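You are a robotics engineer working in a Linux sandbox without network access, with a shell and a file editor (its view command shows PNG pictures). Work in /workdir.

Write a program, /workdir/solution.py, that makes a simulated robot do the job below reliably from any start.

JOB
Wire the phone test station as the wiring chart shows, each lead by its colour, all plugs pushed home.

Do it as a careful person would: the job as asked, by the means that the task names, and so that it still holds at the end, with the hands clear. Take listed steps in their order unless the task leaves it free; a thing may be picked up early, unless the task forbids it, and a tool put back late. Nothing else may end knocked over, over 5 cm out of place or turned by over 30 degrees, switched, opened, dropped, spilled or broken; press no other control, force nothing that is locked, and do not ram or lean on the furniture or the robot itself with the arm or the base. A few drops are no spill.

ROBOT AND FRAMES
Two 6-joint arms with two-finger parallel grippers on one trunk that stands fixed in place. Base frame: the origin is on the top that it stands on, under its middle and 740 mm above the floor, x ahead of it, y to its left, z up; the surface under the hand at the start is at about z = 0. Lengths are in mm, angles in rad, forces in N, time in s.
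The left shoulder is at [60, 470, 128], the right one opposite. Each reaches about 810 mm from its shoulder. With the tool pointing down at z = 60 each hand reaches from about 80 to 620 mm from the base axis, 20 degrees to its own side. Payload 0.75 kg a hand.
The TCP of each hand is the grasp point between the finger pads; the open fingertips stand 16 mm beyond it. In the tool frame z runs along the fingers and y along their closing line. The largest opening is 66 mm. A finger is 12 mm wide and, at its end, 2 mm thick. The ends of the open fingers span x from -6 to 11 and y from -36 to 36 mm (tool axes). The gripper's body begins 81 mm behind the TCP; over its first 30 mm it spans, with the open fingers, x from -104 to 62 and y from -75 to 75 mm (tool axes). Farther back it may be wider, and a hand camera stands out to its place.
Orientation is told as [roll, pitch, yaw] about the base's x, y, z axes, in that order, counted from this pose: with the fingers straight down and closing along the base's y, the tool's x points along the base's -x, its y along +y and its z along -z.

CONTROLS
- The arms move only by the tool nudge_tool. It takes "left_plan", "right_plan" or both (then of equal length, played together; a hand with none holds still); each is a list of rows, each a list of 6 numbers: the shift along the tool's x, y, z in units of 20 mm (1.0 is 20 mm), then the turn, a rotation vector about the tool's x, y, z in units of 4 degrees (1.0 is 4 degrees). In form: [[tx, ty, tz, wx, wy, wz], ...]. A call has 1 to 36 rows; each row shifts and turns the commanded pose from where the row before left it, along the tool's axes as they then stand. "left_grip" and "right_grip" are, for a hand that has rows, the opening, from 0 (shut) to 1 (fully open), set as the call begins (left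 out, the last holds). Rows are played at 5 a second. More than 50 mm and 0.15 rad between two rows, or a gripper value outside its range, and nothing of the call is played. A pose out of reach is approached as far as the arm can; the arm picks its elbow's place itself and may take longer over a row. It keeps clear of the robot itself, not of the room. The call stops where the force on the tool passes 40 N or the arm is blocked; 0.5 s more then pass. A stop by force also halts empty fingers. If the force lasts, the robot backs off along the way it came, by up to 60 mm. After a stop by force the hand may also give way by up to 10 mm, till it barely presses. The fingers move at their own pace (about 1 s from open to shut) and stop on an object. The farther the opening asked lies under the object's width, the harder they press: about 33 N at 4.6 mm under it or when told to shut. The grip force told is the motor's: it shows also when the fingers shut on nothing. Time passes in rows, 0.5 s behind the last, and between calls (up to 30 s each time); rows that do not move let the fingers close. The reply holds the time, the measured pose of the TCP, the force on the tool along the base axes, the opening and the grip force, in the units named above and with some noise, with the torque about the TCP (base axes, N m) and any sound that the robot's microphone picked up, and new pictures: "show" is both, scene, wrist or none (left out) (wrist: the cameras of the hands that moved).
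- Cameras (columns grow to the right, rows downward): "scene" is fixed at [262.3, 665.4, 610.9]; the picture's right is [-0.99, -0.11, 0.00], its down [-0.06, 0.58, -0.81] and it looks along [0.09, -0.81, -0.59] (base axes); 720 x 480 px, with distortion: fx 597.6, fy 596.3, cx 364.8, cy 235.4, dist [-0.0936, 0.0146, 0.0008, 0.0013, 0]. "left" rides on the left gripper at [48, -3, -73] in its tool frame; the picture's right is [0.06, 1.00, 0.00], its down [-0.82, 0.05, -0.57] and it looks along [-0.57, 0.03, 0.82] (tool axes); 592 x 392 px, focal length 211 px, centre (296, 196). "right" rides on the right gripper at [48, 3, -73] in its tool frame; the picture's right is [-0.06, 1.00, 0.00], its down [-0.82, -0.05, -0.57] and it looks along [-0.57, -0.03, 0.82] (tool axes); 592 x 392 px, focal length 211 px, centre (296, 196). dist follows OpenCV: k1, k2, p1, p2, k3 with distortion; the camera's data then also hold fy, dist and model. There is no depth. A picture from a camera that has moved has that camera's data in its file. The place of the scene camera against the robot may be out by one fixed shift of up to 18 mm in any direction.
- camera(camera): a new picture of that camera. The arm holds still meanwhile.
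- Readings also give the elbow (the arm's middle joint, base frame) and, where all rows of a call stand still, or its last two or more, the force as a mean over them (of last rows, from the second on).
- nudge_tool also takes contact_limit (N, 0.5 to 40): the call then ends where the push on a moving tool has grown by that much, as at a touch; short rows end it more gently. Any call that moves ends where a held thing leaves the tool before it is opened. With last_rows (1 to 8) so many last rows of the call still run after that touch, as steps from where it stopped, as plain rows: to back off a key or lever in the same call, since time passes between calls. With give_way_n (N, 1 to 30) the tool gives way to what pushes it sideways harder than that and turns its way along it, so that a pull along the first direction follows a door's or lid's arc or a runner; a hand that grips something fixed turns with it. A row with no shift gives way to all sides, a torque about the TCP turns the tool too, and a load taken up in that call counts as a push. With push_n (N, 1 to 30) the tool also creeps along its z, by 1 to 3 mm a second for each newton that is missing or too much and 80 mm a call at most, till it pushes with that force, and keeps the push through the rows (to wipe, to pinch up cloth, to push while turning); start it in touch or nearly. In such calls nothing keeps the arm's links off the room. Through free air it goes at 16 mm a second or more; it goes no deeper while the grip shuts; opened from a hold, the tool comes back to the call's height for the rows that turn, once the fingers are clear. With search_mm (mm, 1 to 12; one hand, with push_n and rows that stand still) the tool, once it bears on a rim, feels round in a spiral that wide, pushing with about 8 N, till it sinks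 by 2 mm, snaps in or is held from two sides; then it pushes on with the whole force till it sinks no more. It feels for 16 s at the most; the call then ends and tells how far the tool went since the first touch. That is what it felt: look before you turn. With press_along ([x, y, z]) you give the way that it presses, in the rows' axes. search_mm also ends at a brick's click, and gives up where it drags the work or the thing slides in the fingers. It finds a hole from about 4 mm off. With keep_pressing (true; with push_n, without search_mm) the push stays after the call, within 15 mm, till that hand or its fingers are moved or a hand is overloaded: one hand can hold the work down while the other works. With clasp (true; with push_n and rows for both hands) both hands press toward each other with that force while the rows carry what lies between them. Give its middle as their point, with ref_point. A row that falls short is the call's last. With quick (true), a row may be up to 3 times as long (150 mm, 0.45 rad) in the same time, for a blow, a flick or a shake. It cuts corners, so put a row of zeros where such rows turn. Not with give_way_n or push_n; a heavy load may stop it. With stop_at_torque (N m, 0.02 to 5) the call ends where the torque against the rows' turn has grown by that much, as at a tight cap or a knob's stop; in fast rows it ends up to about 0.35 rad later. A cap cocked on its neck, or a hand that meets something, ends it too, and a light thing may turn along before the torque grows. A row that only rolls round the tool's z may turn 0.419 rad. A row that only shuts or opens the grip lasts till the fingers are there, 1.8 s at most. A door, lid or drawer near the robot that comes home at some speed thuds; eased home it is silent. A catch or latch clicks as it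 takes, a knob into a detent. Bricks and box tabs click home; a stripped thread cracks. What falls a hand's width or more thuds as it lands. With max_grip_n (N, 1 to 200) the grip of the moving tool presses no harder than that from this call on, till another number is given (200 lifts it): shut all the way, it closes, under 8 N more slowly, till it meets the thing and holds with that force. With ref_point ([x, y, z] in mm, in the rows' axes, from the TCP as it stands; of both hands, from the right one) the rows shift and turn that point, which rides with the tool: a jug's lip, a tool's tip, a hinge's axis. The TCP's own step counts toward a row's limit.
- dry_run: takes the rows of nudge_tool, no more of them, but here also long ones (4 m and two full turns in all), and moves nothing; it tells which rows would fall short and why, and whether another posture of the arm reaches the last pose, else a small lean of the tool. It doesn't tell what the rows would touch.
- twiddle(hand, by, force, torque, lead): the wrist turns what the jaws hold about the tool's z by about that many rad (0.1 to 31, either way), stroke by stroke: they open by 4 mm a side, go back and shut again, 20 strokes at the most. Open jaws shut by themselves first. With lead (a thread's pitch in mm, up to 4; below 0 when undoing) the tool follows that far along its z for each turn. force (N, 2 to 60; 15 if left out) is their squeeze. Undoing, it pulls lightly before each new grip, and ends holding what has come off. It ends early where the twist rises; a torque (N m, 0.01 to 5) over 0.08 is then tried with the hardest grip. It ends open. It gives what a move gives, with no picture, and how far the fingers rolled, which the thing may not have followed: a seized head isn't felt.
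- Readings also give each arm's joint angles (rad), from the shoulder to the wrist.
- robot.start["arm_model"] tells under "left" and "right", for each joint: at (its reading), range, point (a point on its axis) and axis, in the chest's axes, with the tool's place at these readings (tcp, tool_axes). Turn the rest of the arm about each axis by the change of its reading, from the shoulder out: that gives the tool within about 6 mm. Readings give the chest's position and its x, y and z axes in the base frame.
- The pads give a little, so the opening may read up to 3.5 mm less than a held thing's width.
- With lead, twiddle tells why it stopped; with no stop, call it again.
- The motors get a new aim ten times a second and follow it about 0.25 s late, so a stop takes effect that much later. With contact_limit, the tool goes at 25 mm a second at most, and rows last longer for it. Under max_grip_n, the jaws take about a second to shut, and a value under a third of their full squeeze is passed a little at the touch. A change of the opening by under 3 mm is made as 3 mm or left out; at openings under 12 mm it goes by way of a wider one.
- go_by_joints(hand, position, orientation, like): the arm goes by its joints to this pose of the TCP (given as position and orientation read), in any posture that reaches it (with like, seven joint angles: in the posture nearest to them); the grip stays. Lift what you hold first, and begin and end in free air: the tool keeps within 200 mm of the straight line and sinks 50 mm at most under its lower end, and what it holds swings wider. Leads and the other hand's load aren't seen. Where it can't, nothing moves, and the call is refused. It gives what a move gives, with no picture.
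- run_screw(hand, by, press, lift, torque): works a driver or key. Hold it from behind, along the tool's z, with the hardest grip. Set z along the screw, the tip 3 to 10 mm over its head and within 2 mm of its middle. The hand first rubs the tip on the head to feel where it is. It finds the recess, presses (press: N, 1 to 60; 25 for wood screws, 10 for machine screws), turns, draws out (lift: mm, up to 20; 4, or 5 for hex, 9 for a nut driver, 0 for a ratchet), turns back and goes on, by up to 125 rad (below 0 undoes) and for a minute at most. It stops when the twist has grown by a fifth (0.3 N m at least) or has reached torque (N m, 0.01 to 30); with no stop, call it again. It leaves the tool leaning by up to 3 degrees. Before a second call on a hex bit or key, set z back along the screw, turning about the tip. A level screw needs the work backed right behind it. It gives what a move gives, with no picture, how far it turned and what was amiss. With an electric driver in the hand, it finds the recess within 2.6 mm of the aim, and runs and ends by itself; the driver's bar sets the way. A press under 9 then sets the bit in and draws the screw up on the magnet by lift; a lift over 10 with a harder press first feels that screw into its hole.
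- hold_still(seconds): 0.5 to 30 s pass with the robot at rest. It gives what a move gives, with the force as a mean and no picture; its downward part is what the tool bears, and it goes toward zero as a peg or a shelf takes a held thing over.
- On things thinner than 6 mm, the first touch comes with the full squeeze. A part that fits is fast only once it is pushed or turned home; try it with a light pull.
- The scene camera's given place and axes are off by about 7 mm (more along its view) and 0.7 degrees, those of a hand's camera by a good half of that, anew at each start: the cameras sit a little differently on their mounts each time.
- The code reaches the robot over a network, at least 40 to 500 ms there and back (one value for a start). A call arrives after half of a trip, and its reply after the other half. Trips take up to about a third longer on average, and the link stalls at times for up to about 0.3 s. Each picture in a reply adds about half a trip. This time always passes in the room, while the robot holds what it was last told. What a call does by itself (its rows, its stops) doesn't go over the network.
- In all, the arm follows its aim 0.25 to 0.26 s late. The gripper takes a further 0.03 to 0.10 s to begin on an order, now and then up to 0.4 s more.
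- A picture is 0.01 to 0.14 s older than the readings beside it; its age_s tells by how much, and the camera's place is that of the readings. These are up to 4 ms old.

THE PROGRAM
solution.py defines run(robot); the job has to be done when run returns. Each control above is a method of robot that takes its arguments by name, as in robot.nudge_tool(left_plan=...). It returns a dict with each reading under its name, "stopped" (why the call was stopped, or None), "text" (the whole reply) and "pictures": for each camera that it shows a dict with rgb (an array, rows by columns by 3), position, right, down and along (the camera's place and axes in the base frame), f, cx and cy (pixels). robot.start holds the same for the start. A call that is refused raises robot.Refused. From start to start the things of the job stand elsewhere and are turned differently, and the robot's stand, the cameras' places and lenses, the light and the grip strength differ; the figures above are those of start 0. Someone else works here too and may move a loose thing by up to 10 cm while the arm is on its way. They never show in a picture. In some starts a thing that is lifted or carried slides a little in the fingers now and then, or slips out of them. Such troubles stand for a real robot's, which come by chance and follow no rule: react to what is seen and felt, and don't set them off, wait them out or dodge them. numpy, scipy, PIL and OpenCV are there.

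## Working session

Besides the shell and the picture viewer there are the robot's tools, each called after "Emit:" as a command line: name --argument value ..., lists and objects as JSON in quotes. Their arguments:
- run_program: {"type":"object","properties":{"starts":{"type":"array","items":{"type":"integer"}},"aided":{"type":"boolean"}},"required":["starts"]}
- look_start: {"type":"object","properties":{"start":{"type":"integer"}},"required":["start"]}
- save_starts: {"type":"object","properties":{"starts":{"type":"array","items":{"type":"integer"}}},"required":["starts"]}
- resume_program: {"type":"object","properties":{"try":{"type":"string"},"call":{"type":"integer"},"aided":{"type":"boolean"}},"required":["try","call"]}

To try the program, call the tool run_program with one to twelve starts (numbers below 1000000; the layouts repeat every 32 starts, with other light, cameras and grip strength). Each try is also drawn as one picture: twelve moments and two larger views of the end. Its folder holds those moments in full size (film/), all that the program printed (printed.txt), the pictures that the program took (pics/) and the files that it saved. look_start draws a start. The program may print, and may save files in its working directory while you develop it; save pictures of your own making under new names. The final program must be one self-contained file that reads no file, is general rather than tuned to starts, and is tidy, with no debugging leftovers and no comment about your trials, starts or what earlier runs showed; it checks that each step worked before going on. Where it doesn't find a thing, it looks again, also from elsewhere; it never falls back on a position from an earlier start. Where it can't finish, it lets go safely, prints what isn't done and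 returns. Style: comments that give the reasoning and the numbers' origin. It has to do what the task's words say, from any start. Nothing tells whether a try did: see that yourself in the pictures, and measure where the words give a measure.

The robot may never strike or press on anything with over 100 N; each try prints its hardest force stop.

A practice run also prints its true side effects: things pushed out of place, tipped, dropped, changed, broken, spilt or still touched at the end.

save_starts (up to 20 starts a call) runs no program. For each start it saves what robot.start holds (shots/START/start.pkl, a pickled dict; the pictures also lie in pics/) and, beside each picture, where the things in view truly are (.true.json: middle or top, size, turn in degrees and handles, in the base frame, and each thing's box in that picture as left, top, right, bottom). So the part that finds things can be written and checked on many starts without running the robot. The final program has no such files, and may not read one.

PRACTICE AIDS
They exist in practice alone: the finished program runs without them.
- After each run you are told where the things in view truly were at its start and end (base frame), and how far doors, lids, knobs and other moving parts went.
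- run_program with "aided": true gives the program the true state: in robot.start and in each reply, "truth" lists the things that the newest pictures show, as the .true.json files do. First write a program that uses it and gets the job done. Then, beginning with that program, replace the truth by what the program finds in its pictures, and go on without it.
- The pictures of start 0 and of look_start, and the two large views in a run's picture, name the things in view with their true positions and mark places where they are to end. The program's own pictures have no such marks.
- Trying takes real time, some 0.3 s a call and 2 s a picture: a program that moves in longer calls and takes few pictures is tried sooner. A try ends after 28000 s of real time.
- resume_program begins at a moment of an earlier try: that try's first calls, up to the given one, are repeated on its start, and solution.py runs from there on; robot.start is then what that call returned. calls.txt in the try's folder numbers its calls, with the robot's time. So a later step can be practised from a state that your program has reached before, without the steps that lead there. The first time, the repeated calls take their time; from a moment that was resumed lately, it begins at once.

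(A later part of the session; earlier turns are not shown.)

```bash
cd /workdir && wc -l src/*.py && cat src/h_job.py
```

```text
   204 src/a_arm.py
   180 src/b_shapes.py
    91 src/c_hand.py
   155 src/d_world.py
   385 src/e_plugs.py
    56 src/f_sockets.py
   161 src/g_rig.py
   919 src/h_job.py
     4 src/z_main.py
  2155 total


# ---------------------------------------------------------------- the job

# The wiring chart: each lead's wide and narrow end.
WIRING = {"yellow": ("computer READER", "battery reader LINK"),
          "black": ("computer PHONE", "pink phone"),
          "red": ("meter OUT", "green phone"),
          "blue": ("charger POWER", "meter IN")}
NEIGHBOURS = [("black", "yellow"), ("yellow", "blue"), ("blue", "red")]     # as the leads lie, from the left
ANYWHERE = (-np.inf, np.inf)    # a zone is a range of y


class Grip:
    """How a hand takes a lead. `place` is where the fingertips meet the bench, in the frame of
    the plug's foot: beside the body, or else beside the cable. For a plug that the twist in its
    cable keeps tilted, the hand is rolled to match."""

    def __init__(self, hand, lean, kind, place=None, roll=0.0):
        self.hand, self.lean, self.roll, self.on_body = hand, lean, roll, place is None
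        self.place = along(-10) if self.on_body else place
        self.width = kind.width if self.on_body else CABLE
        self.opening = self.width + 12
        self.slant = 0.0        # how far the hand comes from behind, for each mm that it comes down
        self.shut = None        # the opening once the fingers have hold
        self.shallow = False    # whether they stood on something, and have hold of the plug's top only

    def axis(self, plug):
        """The plug's foot, raised to its middle and rolled as the hand is."""
        return plug.foot @ frame(turn(X * self.roll), Z * (plug.middle[2] - plug.foot[2, 3]))

    def pose(self, plug, height=0.0):
        """The tool's pose with the lower fingertip this high over the plug's foot."""
        axes, axis = tool_axes(0, self.lean), self.axis(plug)
        tips = np.array([TIP_NEAR, TIP_FAR]) * [1, 0, 1] @ axes.T
        # A rolled hand has to stay higher, as its lower finger meets the bench first.
        rise = max(0, (self.opening / 2 + 2) * abs(np.sin(self.roll)) - max(plug.foot[2, 3], 0))
        up = (height + rise + plug.foot[2, 3] - axis[2, 3]) / np.cos(self.roll)
        # The near corner is 4 mm behind the middle of the tip's edge.
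        origin = -4 - self.slant * max(height - 12, 0) - tips[0, 0], 0, up - tips[:, 2].min()
        return axis @ self.place @ frame(axes, origin)


def outside(zone, y):
    """How far y lies outside a range; below 0 within it."""
    return np.maximum(zone[0] - y, y - zone[1])


def trail_places(plug, trail):
    """Frames along the cable that face the plug, in the frame of its foot."""
    points = apply(invert(plug.foot), trail) * [1, 1, 0]
    return [frame(about_z(np.arctan2(*(ahead - behind)[1::-1])), point)
            for ahead, point, behind in zip(points, points[1:], points[2:])]


class Job(Rig):
    def __init__(self, robot):
        super().__init__(robot)
        self.seen = {}          # (colour, kind): the plug as last seen lying on the bench
        self.mirages = []       # things that were taken for plugs, and weren't
        self.glimpse = None     # the likeliest thing in the last search that wasn't clearly a plug, with its picture
        self.dragged = set()    # (colour, kind) of the plugs that have been drawn back by the cable
        self.awkward = []       # plugs as they lay when they couldn't be gripped by their sides
        self.home = {}          # socket: the colour of the plug that is in it
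        self.held = None        # the plug that the busy hand has, in the tool's frame
        self.chance = np.random.default_rng(0)      # so that a second search looks from other places

    def mouth(self, socket):
        return self.world.station @ socket.place

    def overdue(self):
        """The job takes some ten minutes. After an hour, more tries are unlikely to help."""
        return max(hand.reply["t"] for hand in self.hands) > 3600

    # ------------------------------------------------------------ finding a plug

    def plausible(self, plug, sight):
        """Whether a sighting is neither a plug that is home nor a known mirage. Beside the leads' part of the
        bench lie cells, a cloth and a dark mat, whose edges pass for plugs with a merit of up to 0.6."""
        eye = sight.camera[:3, 3]
        ray = (plug.middle - eye) / np.linalg.norm(plug.middle - eye)
        seated = [apply(self.mouth(socket), -12 * X) for socket in self.home if self.home[socket] == plug.colour]
        stray = outside((-470, 350 if plug.colour == "black" else 440), plug.middle[1] - self.world.state[1]) > 0
        return not (stray and plug.merit < 0.7
                    or any(np.linalg.norm(np.cross(spot - eye, ray)) < 14 for spot in seated)
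                    or any(other.colour == plug.colour and other.distance(plug) < 12 for other in self.mirages))

    def remember(self, sight, colour):
        """Notes the loose plugs of this colour, and those of leads that haven't been seen whole yet."""
        for lead in WIRING:
            loose = [SOCKETS[name].kind for name in WIRING[lead] if SOCKETS[name] not in self.home]
            if lead != colour and (len(loose) < 2 or all((lead, kind) in self.seen for kind in loose)):
                continue
            found, doubles = {}, []
            for plug in sight.find(lead, loose[0] if len(loose) == 1 else None):
                note("      saw", lead, plug.kind.name, plug.middle[:2].round(), round(np.degrees(plug.heading)), round(plug.merit, 2)) if plug.merit > 0.3 else 0
                if not self.plausible(plug, sight):
                    continue
                if plug.merit <= 0.42:
                    if lead == colour and plug.merit > (self.glimpse[0].merit if self.glimpse else 0.27):
                        self.glimpse = plug, sight
                elif plug.kind not in loose or found.setdefault((lead, plug.kind), plug).distance(plug) > 25:
                    doubles.append(plug)
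            # A tilted plug looks like one of the other kind, though not clearly so.
            for plug in (plug.as_other_kind() for plug in doubles if lead == colour and plug.merit < 0.7):
                if plug.kind in loose and (lead, plug.kind) not in self.seen:
                    note("      relabel", plug.kind.name) if (lead, plug.kind) not in found else 0
                    found.setdefault((lead, plug.kind), plug)
            self.seen.update(found)

    def nearer_first(self, spot, favourite=None):
        return sorted(self.hands, key=lambda hand: (hand is not favourite, -spot[1] * hand.sign - 40 * (hand is self.busy)))

    def locate(self, colour, socket, near=None):
        """Looks down on the plug: where it was last seen, or else all over the bench from `near` outward.
        With no such hint it begins at the lead's other plug, or before the socket."""
        key, self.glimpse = (colour, socket.kind), None
        if near is None:
            others = [plug.middle for plug in self.seen.values() if plug.colour == colour]
            near = others[0] if others else self.mouth(socket)[:3, 3] - 110 * X
        spots = lattice(np.arange(self.world.state[0] - 60, 70, -120), self.world.state[1] + np.arange(-400, 351, 125), [0])
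        spots = sorted(spots + np.r_[self.chance.uniform(-25, 25, 2), 0], key=lambda spot: np.linalg.norm((spot - near) * [1.5, 1, 0]))
        spots.insert(0, near)
        for _ in range(len(spots) + 6):
            hint = self.seen.pop(key, None)
            if hint is None and not spots:
                break
            spot = spots.pop(0) if hint is None else hint.middle
            grip = hint and self.direct_grip(hint, socket)
            sight = self.attempt(self.look_down, spot, self.nearer_first(spot, grip and grip.hand))
            if sight:
                note("   look", self.robot.n, self.busy.side, spot[:2].round(), self.world.fit)
                self.remember(sight, colour)
                if key in self.seen and np.linalg.norm((self.seen[key].middle - spot) * [0.6, 1, 0]) < 35:
                    return sight, self.seen.pop(key)
        return None, None

    # ------------------------------------------------------------ choosing a grip

    def can_hold(self, grip, plug, heights=(0, 55)):
        """Whether the hand can come down on the lead; under a phone's edge it has to come at a slant."""
        for grip.slant in (0.0, 0.7):
            if all(self.clear(grip.pose(plug, height), grip.opening) for height in np.linspace(*heights, 5)):
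                return all(self.posture(grip.hand, grip.pose(plug, height)) is not None for height in heights) \
                    and not any(self.brushes(grip, plug, self.mouth(socket)) for socket in self.home)
        return False

    def brushes(self, grip, plug, mouth):
        """Whether the fingers, which widen upward, would meet another plug that is home in this
        mouth, or the stiff first stretch of its cable. That does give a little, so it no longer
        counts once the plug couldn't be drawn away from there."""
        if not 15 < np.linalg.norm(mouth[:3, 3] - plug.pose[:3, 3]) < 250:
            return False
        cable = [] if (plug.colour, plug.kind) in self.dragged else (-33, -42, -50)
        points = apply(mouth, np.vstack([lattice((-2, -12, -24), (-8, 8), [0]), lattice(cable, [0], [-2])]))
        x, y, z = np.vstack([apply(invert(grip.pose(plug, height)), points) for height in (0, 12, 24, 36)]).T
        up = TIP_NEAR[2] - z
        return np.any((up > -4) & (-2 - 0.33 * up < x) & (x < 14 + 0.25 * up) & (np.abs(y) < grip.opening / 2 + 4 + 0.47 * up))

    def direct_grip(self, plug, socket, roll=0.0):
        """A grip with which one hand can both pick the plug up and push it in. At these leans
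        the fingers stay clear of the device's front, and the camera sees the socket."""
        seated = plug.at(self.mouth(socket))
        for hand in sorted(self.hands, key=lambda hand: -seated.middle[1] * hand.sign):
            for lean in (0.5, 0.6, 0.7, 0.38, 0.25):
                grip = Grip(hand, lean, plug.kind, roll=roll)
                if self.can_hold(grip, plug) and self.can_hold(Grip(hand, lean, plug.kind), seated, (0, 40)):
                    return grip
        return None

    def crossed(self, sight, clutter, place, back, front, half):
        """About how many mm2 of other cables lie on or hang over a rectangle of the bench.
        Plugged leads sag from the sockets' height to the bench within some 150 mm."""
        top = np.interp(self.world.state[0] - place[0, 3], (50, 170), (42, 10))
        spots = lattice(np.arange(back, front + 0.1), np.arange(-half, half + 0.1), np.arange(2, top, 4))
        return np.mean(sight.read(clutter, apply(place, spots))) * (front - back) * 2 * half

    def shifting_grip(self, sight, clutter, plug, trail, toward, shun):
        """The grip that other cables hinder least. `shun` are places that failed. One on the cable
        is the last resort, as it twists the lead."""
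        options = []
        for place in [None] + trail_places(plug, trail)[1:]:
            grip = Grip(None, 0, plug.kind, place)
            spot = plug.foot @ grip.place
            if not grip.on_body and sight.cable_near(spot, plug.colour, 2) is None:
                continue
            cost = self.crossed(sight, clutter, spot, -8, 9, grip.opening / 2 + 1.5) \
                + 0.2 * self.crossed(sight, clutter, spot, -14, 14, grip.opening / 2 + 7) \
                + 0.1 * np.linalg.norm(grip.place[:2, 3]) + 150 * sum(np.linalg.norm(spot[:2, 3] - old) < 14 for old in shun)
            options.append((cost + (0 if grip.on_body else 250), place))
        hands = sorted(self.hands, key=lambda hand: -(plug.middle[1] + toward / 2) * hand.sign)
        for cost, place in sorted(options, key=lambda option: option[0]):
            for hand in hands:
                for lean in (0.3, 0.1, 0.5, -0.1, -0.35, -0.6) if place is None else (0.05, 0.25, -0.15, 0.45):
                    grip = Grip(hand, lean, plug.kind, place)
                    if self.can_hold(grip, plug):
                        note("   shift grip", hand.side, lean, grip.place[:2, 3].round(), round(cost, 1), len(trail))
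                        return grip
        raise Setback("no hand can take the lead where it lies")

    def free_spot(self, sight, grip, plug, socket, zone, roll):
        """Where to lay the plug down, clear of cables, so that it can be taken to its socket.
        If this hand can reach that far, its y is within `zone`."""
        mouth = self.mouth(socket)[:3, 3]
        spots = lattice(mouth[0] - np.arange(70, 260, 15), self.world.state[1] + np.arange(-435, 406, 15), (0, -0.4, 0.4, -0.8, 0.8))
        costs = (np.linalg.norm(spots[:, :2] - plug.pose[:2, 3], axis=1) + 50 * np.abs(spots[:, 2])
                 + np.linalg.norm(spots[:, :2] - (mouth - 110 * X)[:2], axis=1)) / 2
        short = outside(zone, spots[:, 1])
        costs += 2 * np.clip(short + 30, 0, 30) + 1e4 * (short > 0)
        for hand in self.hands:
            costs += 3 * np.maximum(225 - np.linalg.norm(spots[:, :2] - hand.points[1, :2], axis=1), 0)
        for other in (SOCKETS[name] for name in WIRING[plug.colour] if name != socket.name):
            apart = spots[:, :2] - self.mouth(other)[:2, 3]
            if other in self.home:
                # The cable is 380 mm long, and needs some of that to bend.
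                costs += 1e6 * (np.linalg.norm(apart, axis=1) > 250)
            else:
                # Before that socket the lead's other end is going to hang.
                costs += 4 * np.clip(65 - np.abs(apart[:, 1]), 0, 45) * np.clip((170 + apart[:, 0]) / 70, 0.3, 1)
        for other in self.seen.values():
            apart = np.linalg.norm(spots[:, :2] - other.middle[:2], axis=1)
            costs += 1e6 * (apart < 38)
            if other.colour == plug.colour:
                # The lead's other plug is dragged about a little as this one is moved. Let go at a
                # stretch, the lead curls and turns its plugs over.
                costs += 4 * np.maximum(60 - apart, 0) + 2 * np.maximum(apart - 180, 0) * (zone == ANYWHERE)
        # How a plug comes to lie depends on the run of its cable, so each time it is taken farther from where it lay badly.
        bad = [other.middle[:2] for other in self.awkward if (other.colour, other.kind) == (plug.colour, plug.kind)]
        for old in bad:
            costs += 3 * np.maximum(min(45 * len(bad), 135) - np.linalg.norm(spots[:, :2] - old, axis=1), 0)
        spots, costs = spots[costs < 1e6], costs[costs < 1e6]
        places = [plug.at(frame(about_z(heading), (x, y, plug.kind.height / 2))) for x, y, heading in spots]

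        def best(costs):
            stopgap = None
            for k in np.argsort(costs):
                if stopgap and costs[k] > 1e4 and outside(zone, stopgap.pose[1, 3]) <= 0:
< truncated lines 249-677 >
...else ANYWHERE
        for _ in range(10):
            if socket in self.home or self.overdue():
                return
            grip = None
            try:
                sight, plug = self.locate(colour, socket, near)
                if plug is None:
                    return self.glimpse and self.stir(*self.glimpse)
                if parking and outside(zone, plug.middle[1]) < 12:
                    self.seen[colour, socket.kind] = plug
                    return
                near, trail = plug.middle, sight.trail(plug)
                clutter = sight.clutter(plug, trail)
                plug = plug.lying(0, roll) if roll else plug
                grip = None if parking else self.direct_grip(plug, socket, roll)
                note(self.robot.n, colour, socket.name, plug.middle[:2].round(), round(np.degrees(plug.heading)), "merit", round(plug.merit, 2), "crossed", round(self.crossed(sight, clutter, plug.foot, -plug.kind.length - 3, plug.kind.nose, plug.kind.width / 2 + 7)), grip and (grip.hand.side, grip.lean, round(grip.roll, 2)), "PARK %s" % np.round(zone) if parking else "")
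                spot = None
                if not grip or any(np.linalg.norm((plug.foot @ grip.place)[:2, 3] - old) < 14 for old in shun):
                    grip = self.shifting_grip(sight, clutter, plug, trail, np.clip(mouth[1], *zone), shun)
                    if not grip.on_body:
                        self.drag(sight, clutter, grip, plug)
                        continue
                    spot = self.free_spot(sight, grip, plug, socket, zone, roll)
                    note("   spot", spot.middle[:2].round(), round(np.degrees(spot.heading)))
                    if parking and outside(zone, spot.middle[1]) > max(12, outside(zone, plug.middle[1]) - 25):
                        self.seen[colour, socket.kind] = plug
                        return      # the zone is out of reach
                pull, level = self.pull_for(sight, clutter, grip, plug), not grip.roll
                note("   pull", round(pull))
                self.take(grip, plug)
                if level and not self.askew(grip):
                    roll = 0.0
                if spot is None and self.askew(grip):
                    roll = self.tilt(grip.hand)
                    if roll and sum(other.distance(plug) < 25 for other in rolled) < 2 and self.direct_grip(plug.lying(0, roll), socket, roll):
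                        rolled.append(plug)
                        self.let_go(grip.hand)
                        continue
                    self.awkward.append(plug)
                self.lift(grip, pull)
                if spot is None and (grip.shallow or self.askew(grip)):
                    spot = self.free_spot(sight, grip, plug, socket, zone, roll)
                    note("   spot", spot.middle[:2].round(), round(np.degrees(spot.heading)))
                toward = spot.middle if spot else mouth - 100 * X
                if (parking or passing and not spot) and abs(toward[1] - plug.middle[1]) > 80:
                    self.swing(grip.hand, toward)
                if spot:
                    self.lay_down(grip, spot)
                else:
                    self.insert(grip, socket)
            except Setback as setback:
                note("SETBACK", self.robot.n, setback)
                roll = 0.0
                if self.held:
                    near = (self.world.tool(self.busy) @ self.held.pose)[:3, 3]
                elif grip:
                    shun.append((plug.foot @ grip.place)[:2, 3])
                self.recover()
                if grip is None:
                    return      # work on the other plugs may yet bring this one within reach

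    # ------------------------------------------------------------ keeping the leads apart

    def loose_ends(self, colour):
        """A lead's plugs that are found lying loose, by their sockets."""
        plugs = {}
        for socket in (SOCKETS[name] for name in WIRING[colour] if SOCKETS[name] not in self.home):
            plug = self.locate(colour, socket)[1]
            if plug:
                self.seen[colour, socket.kind] = plugs[socket] = plug
        return plugs

    def ends(self, colour):
        """A lead's open sockets. Where both are, the plug that lies farther their way is first,
        so that it doesn't pass over the other and twist the lead."""
        sockets = [SOCKETS[name] for name in WIRING[colour] if SOCKETS[name] not in self.home]
        places = {socket: plug.middle[1] for socket, plug in self.loose_ends(colour).items()} if len(sockets) == 2 else {}
        way = np.sign(sum(self.mouth(socket)[1, 3] - y for socket, y in places.items()))
        return sorted(sockets, key=lambda socket: -way * places[socket] if socket in places else np.inf)

    def sweep(self):
        """Looks over all the leads. Gives their crossings, by the upper and the lower lead."""
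        crossings, rows = {}, [70, 170, 270]
        for aside in (135, 0, -135):
            for back in rows:
                spot = np.r_[self.world.state[:2] + (-back, aside), 0]
                sight = self.look_down(spot, self.nearer_first(spot))
                for pair in NEIGHBOURS + [pair[::-1] for pair in NEIGHBOURS] if sight else ():
                    for crossing in sight.crossings(*pair):
                        if crossing[0] < self.world.state[0]:
                            crossings.setdefault(pair, []).append(crossing)
                if sight:
                    self.remember(sight, None)
            rows.reverse()
        note("sweep", self.robot.n, *[f"{a}/{b} {np.round(spots)[:, :2].tolist()}" for (a, b), spots in crossings.items()])
        return {pair: np.mean(spots, axis=0) for pair, spots in crossings.items()}

    def unlink(self, upper, lower, rear):
        """Parts two loops that are linked: at the front `upper` lies on `lower`, and at `rear` under
        it. Its plug is laid between the other's two, which takes the front crossing away."""
        others = list(self.loose_ends(lower).values())
        plugs = self.loose_ends(upper)
        if len(others) < 2 or len(plugs) < 2:
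            return
        between = (others[0].middle + others[1].middle) / 2
        socket = min(plugs, key=lambda socket: abs(plugs[socket].middle[1] - between[1]))
        plug = self.locate(upper, socket, plugs[socket].middle)[1]
        if plug is None:
            return
        axes = about_z(np.angle(sum(np.exp(1j * other.heading) for other in others)))
        front = between + axes[:, 0] * ((rear - between) @ axes[:, 0] + np.linalg.norm(plug.pose[:3, 3] - rear))
        ways = lattice(np.arange(0, 101, 10), (0, -0.4, 0.4, -0.8, 0.8))
        for back, yaw in sorted(ways, key=lambda way: way[0] + 60 * abs(way[1])):
            spot = plug.at(frame(about_z(yaw) @ axes, (*(front - back * axes[:, 0])[:2], plug.kind.height / 2)))
            for hand, lean in itertools.product(self.nearer_first(spot.middle), (0.3, 0.5, 0.1)):
                grip = Grip(hand, lean, plug.kind)
                if spot.pose[0, 3] < self.world.state[0] - 35 and self.can_hold(grip, spot) and self.can_hold(grip, plug):
                    note(self.robot.n, upper, socket.name, plug.middle[:2].round(), "UNLINK crossed 0", spot.middle[:2].round())
                    self.take(grip, plug)
                    self.lift(grip, 6)
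                    return self.lay_down(grip, spot)

    def gather(self, colour, way):
        """Parting two loops leaves a lead's plugs over twice as far apart as their usual 70 mm. The outlying
        one is brought back, as the lead that is to pass it would else be stretched so far that it curls."""
        places = {socket: self.seen[colour, socket.kind].middle[1]
                  for socket in (SOCKETS[name] for name in WIRING[colour]) if (colour, socket.kind) in self.seen}
        if len(places) == 2 and np.ptp(list(places.values())) > 140:
            inner, outer = sorted(places, key=lambda socket: way * places[socket])
            note("gather", colour, places[inner].round(), places[outer].round())
            self.connect(colour, outer, sorted(places[inner] + way * np.array([40, 85])))

    def pass_over(self, upper, lower, crossed):
        """Takes both ends of a lead across its neighbour, to the side on which it is to end up, before either
        end of that is moved. Else the two would link, and the one could draw the other's plugs out."""
        ours, theirs = ([self.mouth(SOCKETS[name])[1, 3] for name in WIRING[colour]] for colour in (upper, lower))
        way = np.sign(sum(ours) - sum(theirs))
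        if not crossed:     # else the lower lead would come to lie on the upper one's loop
            self.gather(lower, way)
        limit = max((way * plug.middle[1] + 35 for plug in self.loose_ends(lower).values()), default=-1e3)
        # Should that lead have been dragged beyond the upper one's sockets, it has to come back over it anyway.
        limit = min(limit, max(way * y for y in ours) + 60)
        note("pass", upper, lower, round(way * limit))
        for socket in self.ends(upper):
            self.connect(upper, socket, sorted((way * limit, way * np.inf)))

    def sort_out(self):
        """The leads lie black, yellow, blue, red from the left, and end up yellow, black, red, blue. Two
        pairs thus change places, and a lead that lies on another has to be the one to move.
        Gives the order in which the leads then lie free to be plugged in."""
        for last in (False, False, True):
            on = self.attempt(self.sweep) or {}
            links = [pair for pair in on if pair[::-1] in on and on[pair][0] > on[pair[::-1]][0]]
            if last or not links:
                break
            for pair in links:
                self.attempt(self.unlink, *pair, on[pair[::-1]])
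        # Black or red can only go inward once the other side has made room there.
        if ("black", "yellow") in on:
            passes = [("blue", "red"), ("black", "yellow")]
        elif ("red", "blue") in on:
            passes = [("yellow", "black"), ("red", "blue")]
        elif ("yellow", "blue") in on:
            passes = [("yellow", "black"), ("blue", "red")]
        elif ("yellow", "black") in on or self.mouth(SOCKETS["pink phone"])[1, 3] < -75:
            # With the station to the right, the left hand has room to lay yellow aside, and hardly any for black.
            passes = [("blue", "red"), ("yellow", "black")]
        else:
            passes = [("blue", "red"), ("black", "yellow")]
        for upper, lower in passes:
            self.attempt(self.pass_over, upper, lower, (upper, lower) in on)
            if upper == "blue":
                # This plug lies where the black lead is going to hang.
                self.attempt(self.connect, "red", SOCKETS["meter OUT"])
        return [colour for pair in passes[::-1] for colour in pair[::-1]]

    # ------------------------------------------------------------ checking the work

    def missing(self):
        """By how many the snaps heard, less the pops, fall short of the plugs that are taken to be home."""
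        return len(self.home) - sum(hand.latched for hand in self.hands)

    def inspect(self, socket, doubtful=False):
        """Looks whether a plug is home, as work on other leads may have tugged at it. One that
        stands out, or never snapped, is pushed again. Tells whether all was well."""
        plugs, shares = [], []
        for shift in ((0, 0, 0), (-25, 25, 0), (-25, -25, 0)):
            spot = apply(self.mouth(socket), -12 * X)
            sight = self.look_down(spot + shift, self.nearer_first(spot))
            seated = Plug(self.home[socket], socket.kind, self.mouth(socket))
            plug = sight.in_socket(seated)
            plugs.append(plug.at(invert(seated.pose) @ plug.pose, plug.merit))
            shares.append(sight.share(seated))
            note("inspect", self.robot.n, socket.name, round(plug.merit, 2), round(-plugs[-1].pose[0, 3], 1), round(np.degrees(plug.heading)), sight.share(seated), self.world.fit)
            if plug.merit > 0.65:
                break
        plug, wary = max(plugs, key=lambda plug: plug.merit), self.missing() > 0
        # A black plug hardly shows before a dark device, but it fills over 0.95 of its place; shadow fills up to 0.8.
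        if plug.merit < 0.4 and any(share is not None and share < (0.88 if wary else 0.6) for share in shares):
            del self.home[socket]
            return False
        # A plug that is home shows its body 0 to 1.3 mm before the mouth, and up to 1.7 where its tail hangs.
        if wary:
            doubtful |= plug.merit < 0.6 or plug.pose[0, 3] < -1.3
        if not doubtful and (plug.merit < 0.4 or plug.pose[0, 3] > -1.7 and abs(plug.heading) < 0.09):
            return True
        self.push_again(plug.at(self.mouth(socket) @ plug.pose), socket)
        return False

    def push_again(self, plug, socket):
        """Takes a plug that hangs in its socket, sets it straight and pushes it home."""
        grip = self.direct_grip(plug, socket)
        if grip is None:
            raise Setback("no hand can take the plug in its socket")
        hand = grip.hand
        self.take(grip, plug)
        self.held = None        # whatever happens, it is to be left in the socket
        mouth = self.mouth(socket)
        straighten = frame(about_z(self.world.state[2] - plug.heading), (0, 0, 0))
        self.go(hand, mouth @ straighten @ invert(mouth) @ self.world.tool(hand), pace=3, free=False)
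        rest = hand.aim
        for force in (8, 16, 22, 27, 31):
            if force < 25 or self.missing() > 0:
                self.push(hand, rest, mouth, force)
        hand.relax()
        self.let_go(hand)

    def attempt(self, step, *arguments):
        """Runs a step; after a setback the hand is made safe."""
        try:
            return step(*arguments)
        except (Setback, self.robot.Refused) as setback:
            note("SETBACK", self.robot.n, setback)
            self.recover()
            return False

    def run(self):
        sound = []
        if any(self.attempt(self.survey) for _ in range(2)):
            order = self.sort_out()
            for _ in range(5):
                for colour in order:
                    for socket in self.attempt(self.ends, colour) or []:
                        self.attempt(self.connect, colour, socket)
                sound = [socket for socket in SOCKETS.values() if socket in self.home and self.attempt(self.inspect, socket)]
                if len(sound) == len(SOCKETS) or self.overdue():
                    break
        self.attempt(self.call, None)
        for colour, names in WIRING.items():
            for name in names:
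                if SOCKETS[name] not in sound:
                    print(f"Not done: the {colour} lead isn't seen to be home in {name}.")
        print("home", len(self.home), "calls", self.robot.n)  # DEV
```

```bash
cd /workdir && sed -n 244,470p src/h_job.py
```

```text
            if stopgap is None:
                raise Setback("there is no room to lay the plug down")
            return stopgap

        spot = best(costs)
        if spot.distance(plug) > 60 and not self.held:
            sight = self.look_down(spot.middle, [grip.hand]) or sight
        area = lattice(np.arange(-54, 22, 3), np.arange(-33, 34, 3), [5])
        weights = np.minimum(1, np.exp((14 - np.hypot(area[:, 1], np.maximum(np.abs(area[:, 0] + 12) - 14, 0))) / 8))
        points = np.array([apply(place.pose, area * [1, 1, 0]) for place in places])
        doubt = np.where(np.linalg.norm(points - sight.camera[:3, 3], axis=-1) < 290,
                         0.15 * (1 - sight.read(sight.bench, points)), 0.15)
        return best(costs + 10 * (sight.read(sight.clutter(), points) + doubt) @ weights)

    # ------------------------------------------------------------ picking up and laying down

    def straddle_plug(self, grip, plug):
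        """Brings the open fingers low over a plug's body. Gives the plug as it is seen from there."""
        hand = grip.hand

        def confirm(found, least):
            note("   hover", self.robot.n, round(found.merit, 2), gap(plug.pose, found.pose) * [1, 1, 1, 57, 57, 57], self.world.fit)
            # One that hangs in a socket can't have gone far, and a black one hardly shows there.
            if found.merit < least and plug.on_bench:
                raise Setback("the plug isn't where it was")
            return found if found.merit >= least else plug

        plug = confirm(self.look(hand).from_behind(plug), 0.3)
        # Over a raised tail the hand leans less, so that the plug sits in it as a level one would.
        lean = max(grip.lean - plug.pitch, min(grip.lean, 0)) if plug.pitch > 0.15 else grip.lean
        # A plug that was tilted may have settled since.
        roll = np.clip(plug.roll, -0.7, 0.7) * (abs(plug.roll) > 0.25) if grip.roll and plug.merit > 0.8 else grip.roll
        for fitted in (Grip(hand, lean, plug.kind, roll=roll), Grip(hand, grip.lean, plug.kind, roll=roll)):
            if self.can_hold(fitted, plug):
                grip.lean, grip.roll, grip.slant = fitted.lean, fitted.roll, fitted.slant
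                break

        # The fingers go down shut and open low, which pushes aside the cables that hang nearby.
        self.go(hand, *[grip.pose(plug, 52)] * 4, grip=2)
        self.go(hand, grip.pose(plug, 17), pace=12)
        self.check_way(hand)
        hand.play([hand.aim] * 3, grip=grip.opening, show="wrist")
        self.check_way(hand)
        # Where one of those cables is the plug's own, the plug moves with it.
        for last in (False, False, True):
            old, plug = plug, confirm(self.look(hand).track(plug, 6, 1.0), 0.25)
            if last or np.linalg.norm((plug.middle - old.middle)[:2]) < 5:
                return plug
            self.go(hand, grip.pose(plug, 17), pace=12, show="wrist")
            self.check_way(hand)

    def straddle_cable(self, grip, plug):
        """Brings the open fingers over the cable. The camera looks along the plane between them,
        so it tells how far aside the cable is, however high that hangs."""
        for _ in range(4):
            old = plug.foot @ grip.place
            spot = self.look(grip.hand).cable_near(old, plug.colour, 40)
            if spot is None:
                break
            note("   cable", self.robot.n, gap(old, spot) * [1, 1, 1, 57, 57, 57])
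            grip.place = invert(plug.foot) @ spot
            if not self.can_hold(grip, plug):
                break
            self.go(grip.hand, *[grip.pose(plug, 55)] * 4, grip=grip.opening, show="wrist")
            if np.linalg.norm(gap(old, spot)[:2]) < 4:
                return
        raise Setback("the cable isn't where it was")

    def take(self, grip, plug):
        """Shuts the fingers on a lead that lies on the bench or hangs in a socket."""
        hand = grip.hand
        self.travel(hand, grip.pose(plug, 55), pace=40, grip=66, show="wrist")
        if grip.on_body:
            plug = self.straddle_plug(grip, plug)
        else:
            self.straddle_cable(grip, plug)
        self.settle(hand, grip.pose(plug, 12 if grip.on_body else 7), 2.0, pace=12)
        self.check_way(hand)
        if grip.roll:
            # The lower finger meets the bench early, so both close in on the plug before they go right down.
            self.go(hand, grip.pose(plug, 1), pace=5, free=False)
            grip.opening = grip.width + 4
            hand.play([hand.aim] * 3, grip=grip.opening)
        self.shut_on(grip, plug)
        grip.roll, grip.opening = 0.0, grip.width + 12

    def shut_on(self, grip, plug):
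        """The fingertips are set on the bench, so that they reach as far down the sides as they can;
        but lightly, or they couldn't slide shut."""
        hand, goal, lying = grip.hand, grip.pose(plug), plug.on_bench
        self.go(hand, grip.pose(plug, -0.5), pace=4.5, free=False)
        for _ in range(4 * lying):
            high = self.world.tool(hand)[2, 3] - goal[2, 3]
            note("   down", gap(goal, self.world.tool(hand))[:3], hand.force)
            if hand.force[2] > 2.5 or high < -1.5:
                break
            hand.play([shifted(hand.aim, -Z * np.clip(high, 0.7, 2))] * 3)
        if hand.force[2] > 8:
            hand.play([hand.pressing(hand.aim, hand.force * (1 - 5 / hand.force[2]))] * 3)
        hand.play([hand.aim] * 5, grip=0)
        note("   shut", self.robot.n, hand.opening, gap(goal, self.world.tool(hand))[:3], hand.force)
        if grip.on_body and hand.opening < 1 and plug.merit < 0.7:
            self.mirages.append(plug)
        # The opening tells a plug, even one that is tilted or on its side, from a cable, and from a plug with one beside it.
        low, high = (plug.kind.height - 2, plug.kind.width + 1.8) if grip.on_body else (0.05, CABLE + 0.6)
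        if hand.halted or not low < hand.opening < high:
            raise Setback(f"the fingers are {hand.opening} mm apart on a thing {grip.width} mm wide")
        grip.shut = hand.opening
        # The pads centre the plug between them. Along them, it sits as far off as the hand has ended.
        axis = grip.axis(plug)
        ahead, _, high = axis[:3, :3].T @ gap(goal, self.world.tool(hand))[:3]
        seat = frame(turn(Y * plug.pitch), (-ahead, 0, plug.pose[2, 3] - axis[2, 3] - (max(high, 0) if lying else high)))
        self.held = plug.at(invert(goal) @ axis @ seat) if grip.on_body else None
        grip.shallow = high > 3.5

    def lift(self, grip, pull):
        """Draws the held plug back by `pull`, from under other cables, and lifts it."""
        hand = grip.hand
        here = self.world.tool(hand)
        back, pull = -about_z(heading_of(here))[:, 0], max(pull, 40 * grip.slant)
        while pull > 8 and not self.reaches(hand, 0, shifted(here, pull * back + 10 * Z)):
            pull *= 0.8
        self.go(hand, shifted(here, 4 * Z), shifted(here, pull * back + 12 * Z), shifted(here, pull * back + 55 * Z),
                pace=15, show="wrist")
        self.check_grip(grip)
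        self.check_free(grip)

    def drag(self, sight, clutter, grip, plug):
        """Draws a lead back along the bench by its cable, so that its plug comes free. Lifted by
        the cable it would keep the bend, which then lies over and stands the plug on its side."""
        self.take(grip, plug)
        hand, start, options = grip.hand, plug.foot @ grip.place, []
        here = shifted(self.world.tool(hand), 5 * Z)
        for way, length in lattice((0, -0.5, 0.5, -1, 1), (55, 35)):
            path = start @ frame(about_z(way), (0, 0, 0))
            end = shifted(here, -length * path[:3, 0])
            if self.reaches(hand, grip.opening, end) and self.passable(hand, [here, end]):
                options.append((0.2 * self.crossed(sight, clutter, path, -length - 8, -8, 8) + 20 * abs(way) - length, end))
        if not options:
            raise Setback("there is no room to draw the lead back")
        end = min(options, key=lambda option: option[0])[1]
        note("   drag", gap(here, end)[:2])
        self.go(hand, here, end, pace=8, free=False)
        self.dragged.add((plug.colour, plug.kind))
        self.seen[plug.colour, plug.kind] = plug.at(plug.pose @ along(-np.linalg.norm(gap(here, end)[:2])))
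        self.let_go(hand)

    def stir(self, plug, sight):
        """Plugs that lie on one another aren't told apart, so one of them is drawn off by its cable."""
        trail = sight.trail(plug)
        if len(trail) < 20:
            return      # with less than 80 mm of cable to show, it may be anything
        clutter = sight.clutter(plug, trail)
        grip = self.shifting_grip(sight, clutter, plug, trail, plug.middle[1], [plug.middle[:2]] * 4)
        note(self.robot.n, plug.colour, "stir it", plug.middle[:2].round(), "STIR crossed 0")
        if not grip.on_body:
            self.drag(sight, clutter, grip, plug)

    def swing(self, hand, toward):
        """Carries the held end most of the way to a spot as high up as arm and lead allow. The lead
        then unfolds in the air, and doesn't sweep along the leads that it crosses."""
        here, poses = self.world.tool(hand), []
        tethers = [self.mouth(other)[:3, 3] for other in self.home if self.home[other] == self.held.colour]
        for share in (0, 0.4, 0.8):
            spot = here[:2, 3] + share * (toward[:2] - here[:2, 3])
            for z, lean in lattice(np.arange(240, 100, -20), (0.5, 0.8)):
                pose = frame(tool_axes(heading_of(here) * (1 - share), lean), (*spot, z))
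                if all(np.linalg.norm(pose[:3, 3] - tether) < 330 for tether in tethers) \
                        and self.reaches(hand, 0, pose) and self.passable(hand, poses + [pose]):
                    poses.append(pose)
                    break
        note("   swing", *[pose[:3, 3].round() for pose in poses])
        if poses:
            self.go(hand, *poses, pace=25)

    def pull_for(self, sight, clutter, grip, plug):
        """How far to draw a lead back before lifting it: till the nose is out from under other
        cables, but not so far that the fingers drag a plugged lead along and pull it out."""
        kind, spot = plug.kind, plug.foot @ grip.place
        if self.crossed(sight, clutter, plug.foot, -8, kind.nose, kind.width / 2) < 5:
            return 6
        wanted = np.linalg.norm(grip.place[:2, 3]) + kind.nose + 6
        for pull in np.arange(24, wanted, 6):
            if self.crossed(sight, clutter, spot, 6 - pull, 12 - pull, grip.width / 2 + 6) > 6:
                return pull
        return wanted

    def check_way(self, hand):
        """In free air the force reads up to 5 N."""
        if np.linalg.norm(hand.force) > 7:
            raise Setback("something is in the fingers' way")

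    def check_grip(self, grip):
        if grip.hand.opening < grip.shut - 2.5:
            raise Setback("the plug has slipped out of the fingers")

    def askew(self, grip):
        """Whether the pads fail to lie flat on the plug's sides. They give by some 0.6 mm."""
        return abs(grip.hand.opening + 0.6 - grip.width) > 0.7

    def check_free(self, grip):
        """A cable that has come up between the fingers lies on the plug's top."""
        sight, kind = Sight(self.view(grip.hand), self.world.camera(grip.hand), {}), self.held.kind
        top = lattice(np.arange(2 - kind.length, -1), np.arange(1.5, kind.width - 1) - kind.width / 2, [kind.height / 2])
        top = apply(self.world.tool(grip.hand) @ self.held.pose, top)
        top = top[sight.view.sees(sight.pixels(top))]
        share = np.mean(sight.read(np.float32(sight.foreign(self.held.colour)), top)) if len(top) else 0.0
        note("   free", self.robot.n, len(top), round(share, 2))
        if share > 0.2:
            raise Setback("another cable lies on the plug")

    def let_go(self, hand, above=None):
        """Opens the fingers, and rises above where they are or above another pose."""
        self.held, opening = None, min(hand.opening + 12, 66)
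        # A rolled hand has to rise as it opens, or its lower finger would press on the bench.
        rise = max(0, -apply(self.world.tool(hand), gripper_points(opening))[:, 2].min())
        hand.play([shifted(hand.aim, rise * Z)] * 3, grip=opening)
        above = self.world.tool(hand) if above is None else above
        self.go(hand, shifted(above, 45 * Z - 10 * above[:3, 2]), pace=15)

    def resting(self, tool, height):
        """This pose of the tool, moved up or down till the held plug or an opened finger is that high over the bench."""
        kind = self.held.kind
        points = np.vstack([apply(self.held.pose, np.vstack([kind.nose_corners, *kind.parts])),
                            gripper_points(self.busy.opening + 12)])
        return shifted(tool, Z * (height - apply(tool, points)[:, 2].min()))
```

```bash
cd /workdir && sed -n 470,682p src/h_job.py
```

```text
    def set_down(self, hand, pose):
        """Goes the last way down in two steps, as something may lie there and the arm is stiff."""
        for height in (7, 0):
            if hand.force[2] < 7:
                self.go(hand, shifted(pose, height * Z), pace=7, free=False)

    def on_edge(self, hand):
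        """Whether the pads lie on the held plug's top and bottom."""
        return hand.opening < self.held.kind.height + 1.5

    def tilt(self, hand):
        """How far a hand has to roll to take the held plug by its sides; beyond 0.7 rad it would meet the bench."""
        if self.on_edge(hand):
            return 0.0
        tool = self.world.tool(hand)
        roll = Sight(self.view(hand), self.world.camera(hand), {}).tilt(self.held.at(tool @ self.held.pose))
        note("   tilt", self.robot.n, round(np.degrees(roll)), round(np.degrees(np.arcsin(tool[2, 1]))))
        return np.clip(np.arcsin(tool[2, 1]) + roll, -0.7, 0.7)

    def lay_down(self, grip, spot):
        """A plug that stands on its side is tipped by 50 degrees, so that it falls flat. Either face up is
        all the same to the sockets, but the cable may resist one of the two ways."""
        hand, level = grip.hand, self.resting(grip.pose(spot), 2)
        self.travel(hand, shifted(level, 14 * Z), 85)
        self.check_grip(grip)
        goals = [level]
        if self.on_edge(hand):
            # With less lean the rolled gripper clears the bench.
            rolled = [self.resting(frame(about_z(spot.heading) @ turn(X * roll) @ tool_axes(0, lean), level[:3, 3]), 4)
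                      for roll in np.outer(self.chance.permutation([-1, 1]), (0.9, 0.7)).ravel()
                      for lean in (grip.lean, min(grip.lean, 0))]
            goals = [pose for pose in rolled if self.reaches(hand, 20, pose) and self.passable(hand, [pose])] + goals
            note("   tip", len(goals), round(np.degrees(np.arcsin(goals[0][2, 1]))))
        self.set_down(hand, goals[0])
        self.seen[spot.colour, spot.kind] = spot
        self.let_go(hand, level if len(goals) > 1 else None)

    def recover(self):
        """Lays down what is held, clear of the station and of other plugs, and lifts the open hand. A plug
        that has swung in the fingers mustn't be set on its tail, as the cable would keep the kink."""
        hand = self.busy
        try:
            if self.held and hand.opening > 1:
                here = self.world.tool(hand)
                here = shifted(here, -X * np.clip((here @ self.held.pose)[0, 3] + 55 - self.world.state[0], 0, 55))
                asides = [shifted(here, aside * Y) for aside in (0, 45, -45)]
                here = next((pose for pose in asides if self.reaches(hand, 20, pose) and all(
                    np.linalg.norm((pose[:3, 3] - other.middle)[:2]) > 38 for other in self.seen.values())), here)
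                self.go(hand, here, self.resting(here, 21), pace=12, free=False)
                self.set_down(hand, self.resting(here, 7))
        except Setback:
            pass
        self.held = None
        try:
            if self.world.tool(hand)[2, 3] < 75 or hand.opening < 20:
                self.let_go(hand)
        except Setback:
            hand.play([shifted(hand.aim, 40 * Z)] * 2)

    # ------------------------------------------------------------ plugging in

    def before(self, mouth, distance):
        """The tool's pose with the held plug's nose this far before a mouth."""
        return mouth @ along(-self.held.kind.nose - distance) @ invert(self.held.pose)

    def tip(self, mouth):
        """Where the held plug's nose is, in a mouth's frame."""
        return apply(invert(mouth) @ self.world.tool(self.busy) @ self.held.pose, (self.held.kind.nose, 0, 0))

    def farther(self, hand, ahead):
        """Takes the held plug to be that much farther ahead. Pictures leave a doubt mainly along
        the line of sight, so it is moved along that."""
        ray = apply(self.held.pose, self.held.kind.nose * X) - hand.mount[:3, 3]
        self.held.pose = shifted(self.held.pose, ray * ahead / (ray @ self.held.pose[:3, 0]))

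    def see_held(self, grip, socket, asides):
        """Sees how the plug sits in the fingers, with the pale bench behind it. Tells whether it could."""
        hand, mouth = grip.hand, self.mouth(socket)[:3, 3]
        poses = [frame(tool_axes(0, lean), (mouth[0] - back, mouth[1] - aside * hand.sign, 60)) for aside in asides
                 for lean, back in ((0.1, 100), (0.25, 115), (0.1, 80), (0.4, 120), (0.4, 80))]
        height = 60 if abs(self.world.tool(hand)[1, 3] - mouth[1]) < 30 else 90
        pose = next((pose for pose in poses if self.reaches(hand, 0, pose) and self.route(hand, pose, height)),
                    self.before(self.mouth(socket), 30))
        self.travel(hand, pose, height, show="wrist")
        self.check_grip(grip)
        tool = self.world.tool(hand)
        sight = Sight(hand.view(1), self.world.camera(hand), self.world.devices())
        plug = sight.between_pads(self.held.at(tool @ self.held.pose))
        note("   held", self.robot.n, round(plug.merit, 2), gap(np.eye(4), invert(tool @ self.held.pose) @ plug.pose) * [1, 1, 1, 57, 57, 57])
        # Once a plug has swung by over 15 degrees between the pads, its fit can't be trusted.
        if plug.merit < 0.5 or abs(gap(self.held.pose, invert(tool) @ plug.pose)[4]) > 0.26:
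            return False
        self.held = plug.at(invert(tool) @ plug.pose)
        return True

    def size_up(self, grip, socket):
        """Sees how the plug sits in the fingers, and then finds the socket. The lead's other plug may
        lie behind the held one and spoil the fit, so that is tried at a second place."""
        hand = grip.hand
        if self.askew(grip) or not any(self.see_held(grip, socket, asides) for asides in ((0, 40, 80), (50, -45, 95))):
            raise Setback("the plug doesn't sit well in the fingers")
        if not self.reaches(hand, grip.width, self.before(self.mouth(socket), -socket.kind.nose)):
            raise Setback("the plug sits too askew in the fingers")

        for distance in (40, 18) if self.passable(hand, [self.before(self.mouth(socket), 40)]) else (18, 14):
            self.go(hand, self.before(self.mouth(socket), distance), pace=12, show="wrist")
            sight = self.look(hand)
            found = socket.find(sight.view, sight.camera, self.mouth(socket))
            note("   socket", self.robot.n, round(socket.score, 2), self.world.fit, None if found is None else socket.moved)
            if found is not None:
                self.world.pin(hand, sight.view, socket.place[:3, 3], found)

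    def line_up(self, grip, mouth):
        """Brings the nose before the mouth. The last stretch is always gone forward, as friction
        makes any small move in which a joint turns back go wrong by a millimetre or two."""
        for _ in range(5):
            self.go(grip.hand, self.before(mouth, 12), self.before(mouth, 3), pace=4)
            note("      nose", self.tip(mouth), grip.hand.force)
            touching = grip.hand.force @ mouth[:3, 0] < -4
            if touching or np.hypot(*self.tip(mouth)[1:]) < 0.8:
                break
        self.check_grip(grip)
        return touching or np.hypot(*self.tip(mouth)[1:]) < 2

    def push(self, hand, rest, mouth, force):
        """Pushes along the socket's axis; `rest` is the aim at which the tool wouldn't press. The push is
        eased at its end, as an aim left over 80 mm off the tool (some 21 N) may be dropped with no notice."""
        forces = [force * share for share in (0.85, 0.93, 1, 1, 1)] + [min(force, 15)] * 2
        hand.play([hand.pressing(rest, mouth[:3, 0] * force) for force in forces])
        note("      push", force, self.held and self.tip(mouth), hand.force, hand.heard, hand.halted and hand.halted[:60])

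    def press(self, hand, mouth):
        """Pushes the plug in, ever harder while the mouth holds its nose from the sides. Tells
        whether it is in; if not, the hand draws back."""
        inward, nose, hand.heard = mouth[:3, 0], self.held.kind.nose, ""
        first, wedged = self.tip(mouth), False
        touch = shifted(hand.aim, inward * max(0, -0.5 - first[0]))
        hand.play([touch] * 2 + [hand.pressing(touch, inward * force) for force in (1, 2, 3, 4, 5, 6, 6)])
        loaded = entry = self.tip(mouth)
        note("      load", self.robot.n, loaded, hand.force, hand.halted)
        if loaded[0] > -0.6:
            # Pushed round in a circle, a nose that has missed the mouth slides away on the front.
            hand.play([hand.pressing(touch, mouth[:3, :3] @ (6, 3.5 * np.cos(angle), 3.5 * np.sin(angle)))
                       for angle in np.linspace(0, 2 * np.pi, 13)] + [hand.pressing(touch, 6 * inward)] * 2)
            note("      wiggle", self.tip(mouth), hand.force, hand.halted)
            entry = min(loaded, self.tip(mouth), key=lambda tip: np.hypot(*tip[1:]))
        for force in (9, 13, 17, 21, 25, 29):
            tip = self.tip(mouth)
            rest = shifted(touch, inward * max(0, tip[0] - max(first[0], -0.5)))
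            if "snap" in hand.heard:
                # The snap comes up to a millimetre before the end of the way.
                self.push(hand, rest, mouth, min(max(force + 2, 19), 29))
                break
            if not -0.6 < tip[0] < nose + 2.5 or np.hypot(*tip[1:]) > 3 or np.hypot(*(tip - entry)[1:]) > 1.7:
                break
            self.push(hand, rest, mouth, force)
            # Reaching far across, the arm is blocked at some 20 N. If the nose is in, the nearer hand takes over.
            wedged = hand.halted and self.tip(mouth)[0] > max(2.4, loaded[0] + 1.5)
            if wedged:
                break
        hand.relax()
        note("   press", self.robot.n, hand.heard, self.tip(mouth), hand.force, "WEDGED" * bool(wedged))
        if (wedged or "snap" in hand.heard) and self.tip(mouth)[0] > 0:
            return True
        if not -0.6 < loaded[0] < 2.2:
            # The nose met the front early or late. Under this load it should have read 0.5 mm.
            self.farther(hand, np.clip(0.5 - loaded[0], -4, 4))
        for _ in range(2):
            self.go(hand, shifted(self.world.tool(hand), -inward * (14 + max(0, self.tip(mouth)[0]))), pace=6, free=False)
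            if self.tip(mouth)[0] < -6:
                return False
        hand.relax()        # the socket holds the plug against a pull
        return True

    def insert(self, grip, socket):
        """The mouth takes the nose within a millimetre, so it is tried at spots about that far apart.
        A miss may shift the plug in the fingers, so it is sized up each time."""
        self.farther(grip.hand, 0.6 if socket.kind is WIDE else 1.2)    # noses meet the front that much earlier than seen
        for aside in ((0, 0), (0, 0), (0, 1.1), (0, -1.1), self.chance.uniform(-1.8, 1.8, 2)):
            self.size_up(grip, socket)
            mouth = self.mouth(socket) @ shifted(np.eye(4), (0, *aside))
            note("   peck", aside)
            if self.line_up(grip, mouth) and self.press(grip.hand, mouth):
                self.home[socket] = self.held.colour
                self.let_go(grip.hand)
                if "snap" not in grip.hand.heard:
                    self.inspect(socket, doubtful=True)
                return
        raise Setback("the plug doesn't go in")

    def connect(self, colour, socket, zone=ANYWHERE):
        """Finds the plug, frees it or passes it to the other hand if need be, and pushes it home.
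        Where the socket's y is not within `zone`, the plug is only laid down in the zone."""
        mouth, shun, rolled = self.mouth(socket)[:3, 3], [], []
        near, roll, passing, parking = None, 0.0, zone != ANYWHERE, outside(zone, mouth[1]) > 0
        zone = zone if parking else ANYWHERE
        for _ in range(10):
            if socket in self.home or self.overdue():
                return
            grip = None
            try:
                sight, plug = self.locate(colour, socket, near)
                if plug is None:
                    return self.glimpse and self.stir(*self.glimpse)
                if parking and outside(zone, plug.middle[1]) < 12:
                    self.seen[colour, socket.kind] = plug
                    return
                near, trail = plug.middle, sight.trail(plug)
                clutter = sight.clutter(plug, trail)
                plug = plug.lying(0, roll) if roll else plug
                grip = None if parking else self.direct_grip(plug, socket, roll)
                note(self.robot.n, colour, socket.name, plug.middle[:2].round(), round(np.degrees(plug.heading)), "merit", round(plug.merit, 2), "crossed", round(self.crossed(sight, clutter, plug.foot, -plug.kind.length - 3, plug.kind.nose, plug.kind.width / 2 + 7)), grip and (grip.hand.side, grip.lean, round(grip.roll, 2)), "PARK %s" % np.round(zone) if parking else "")
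```

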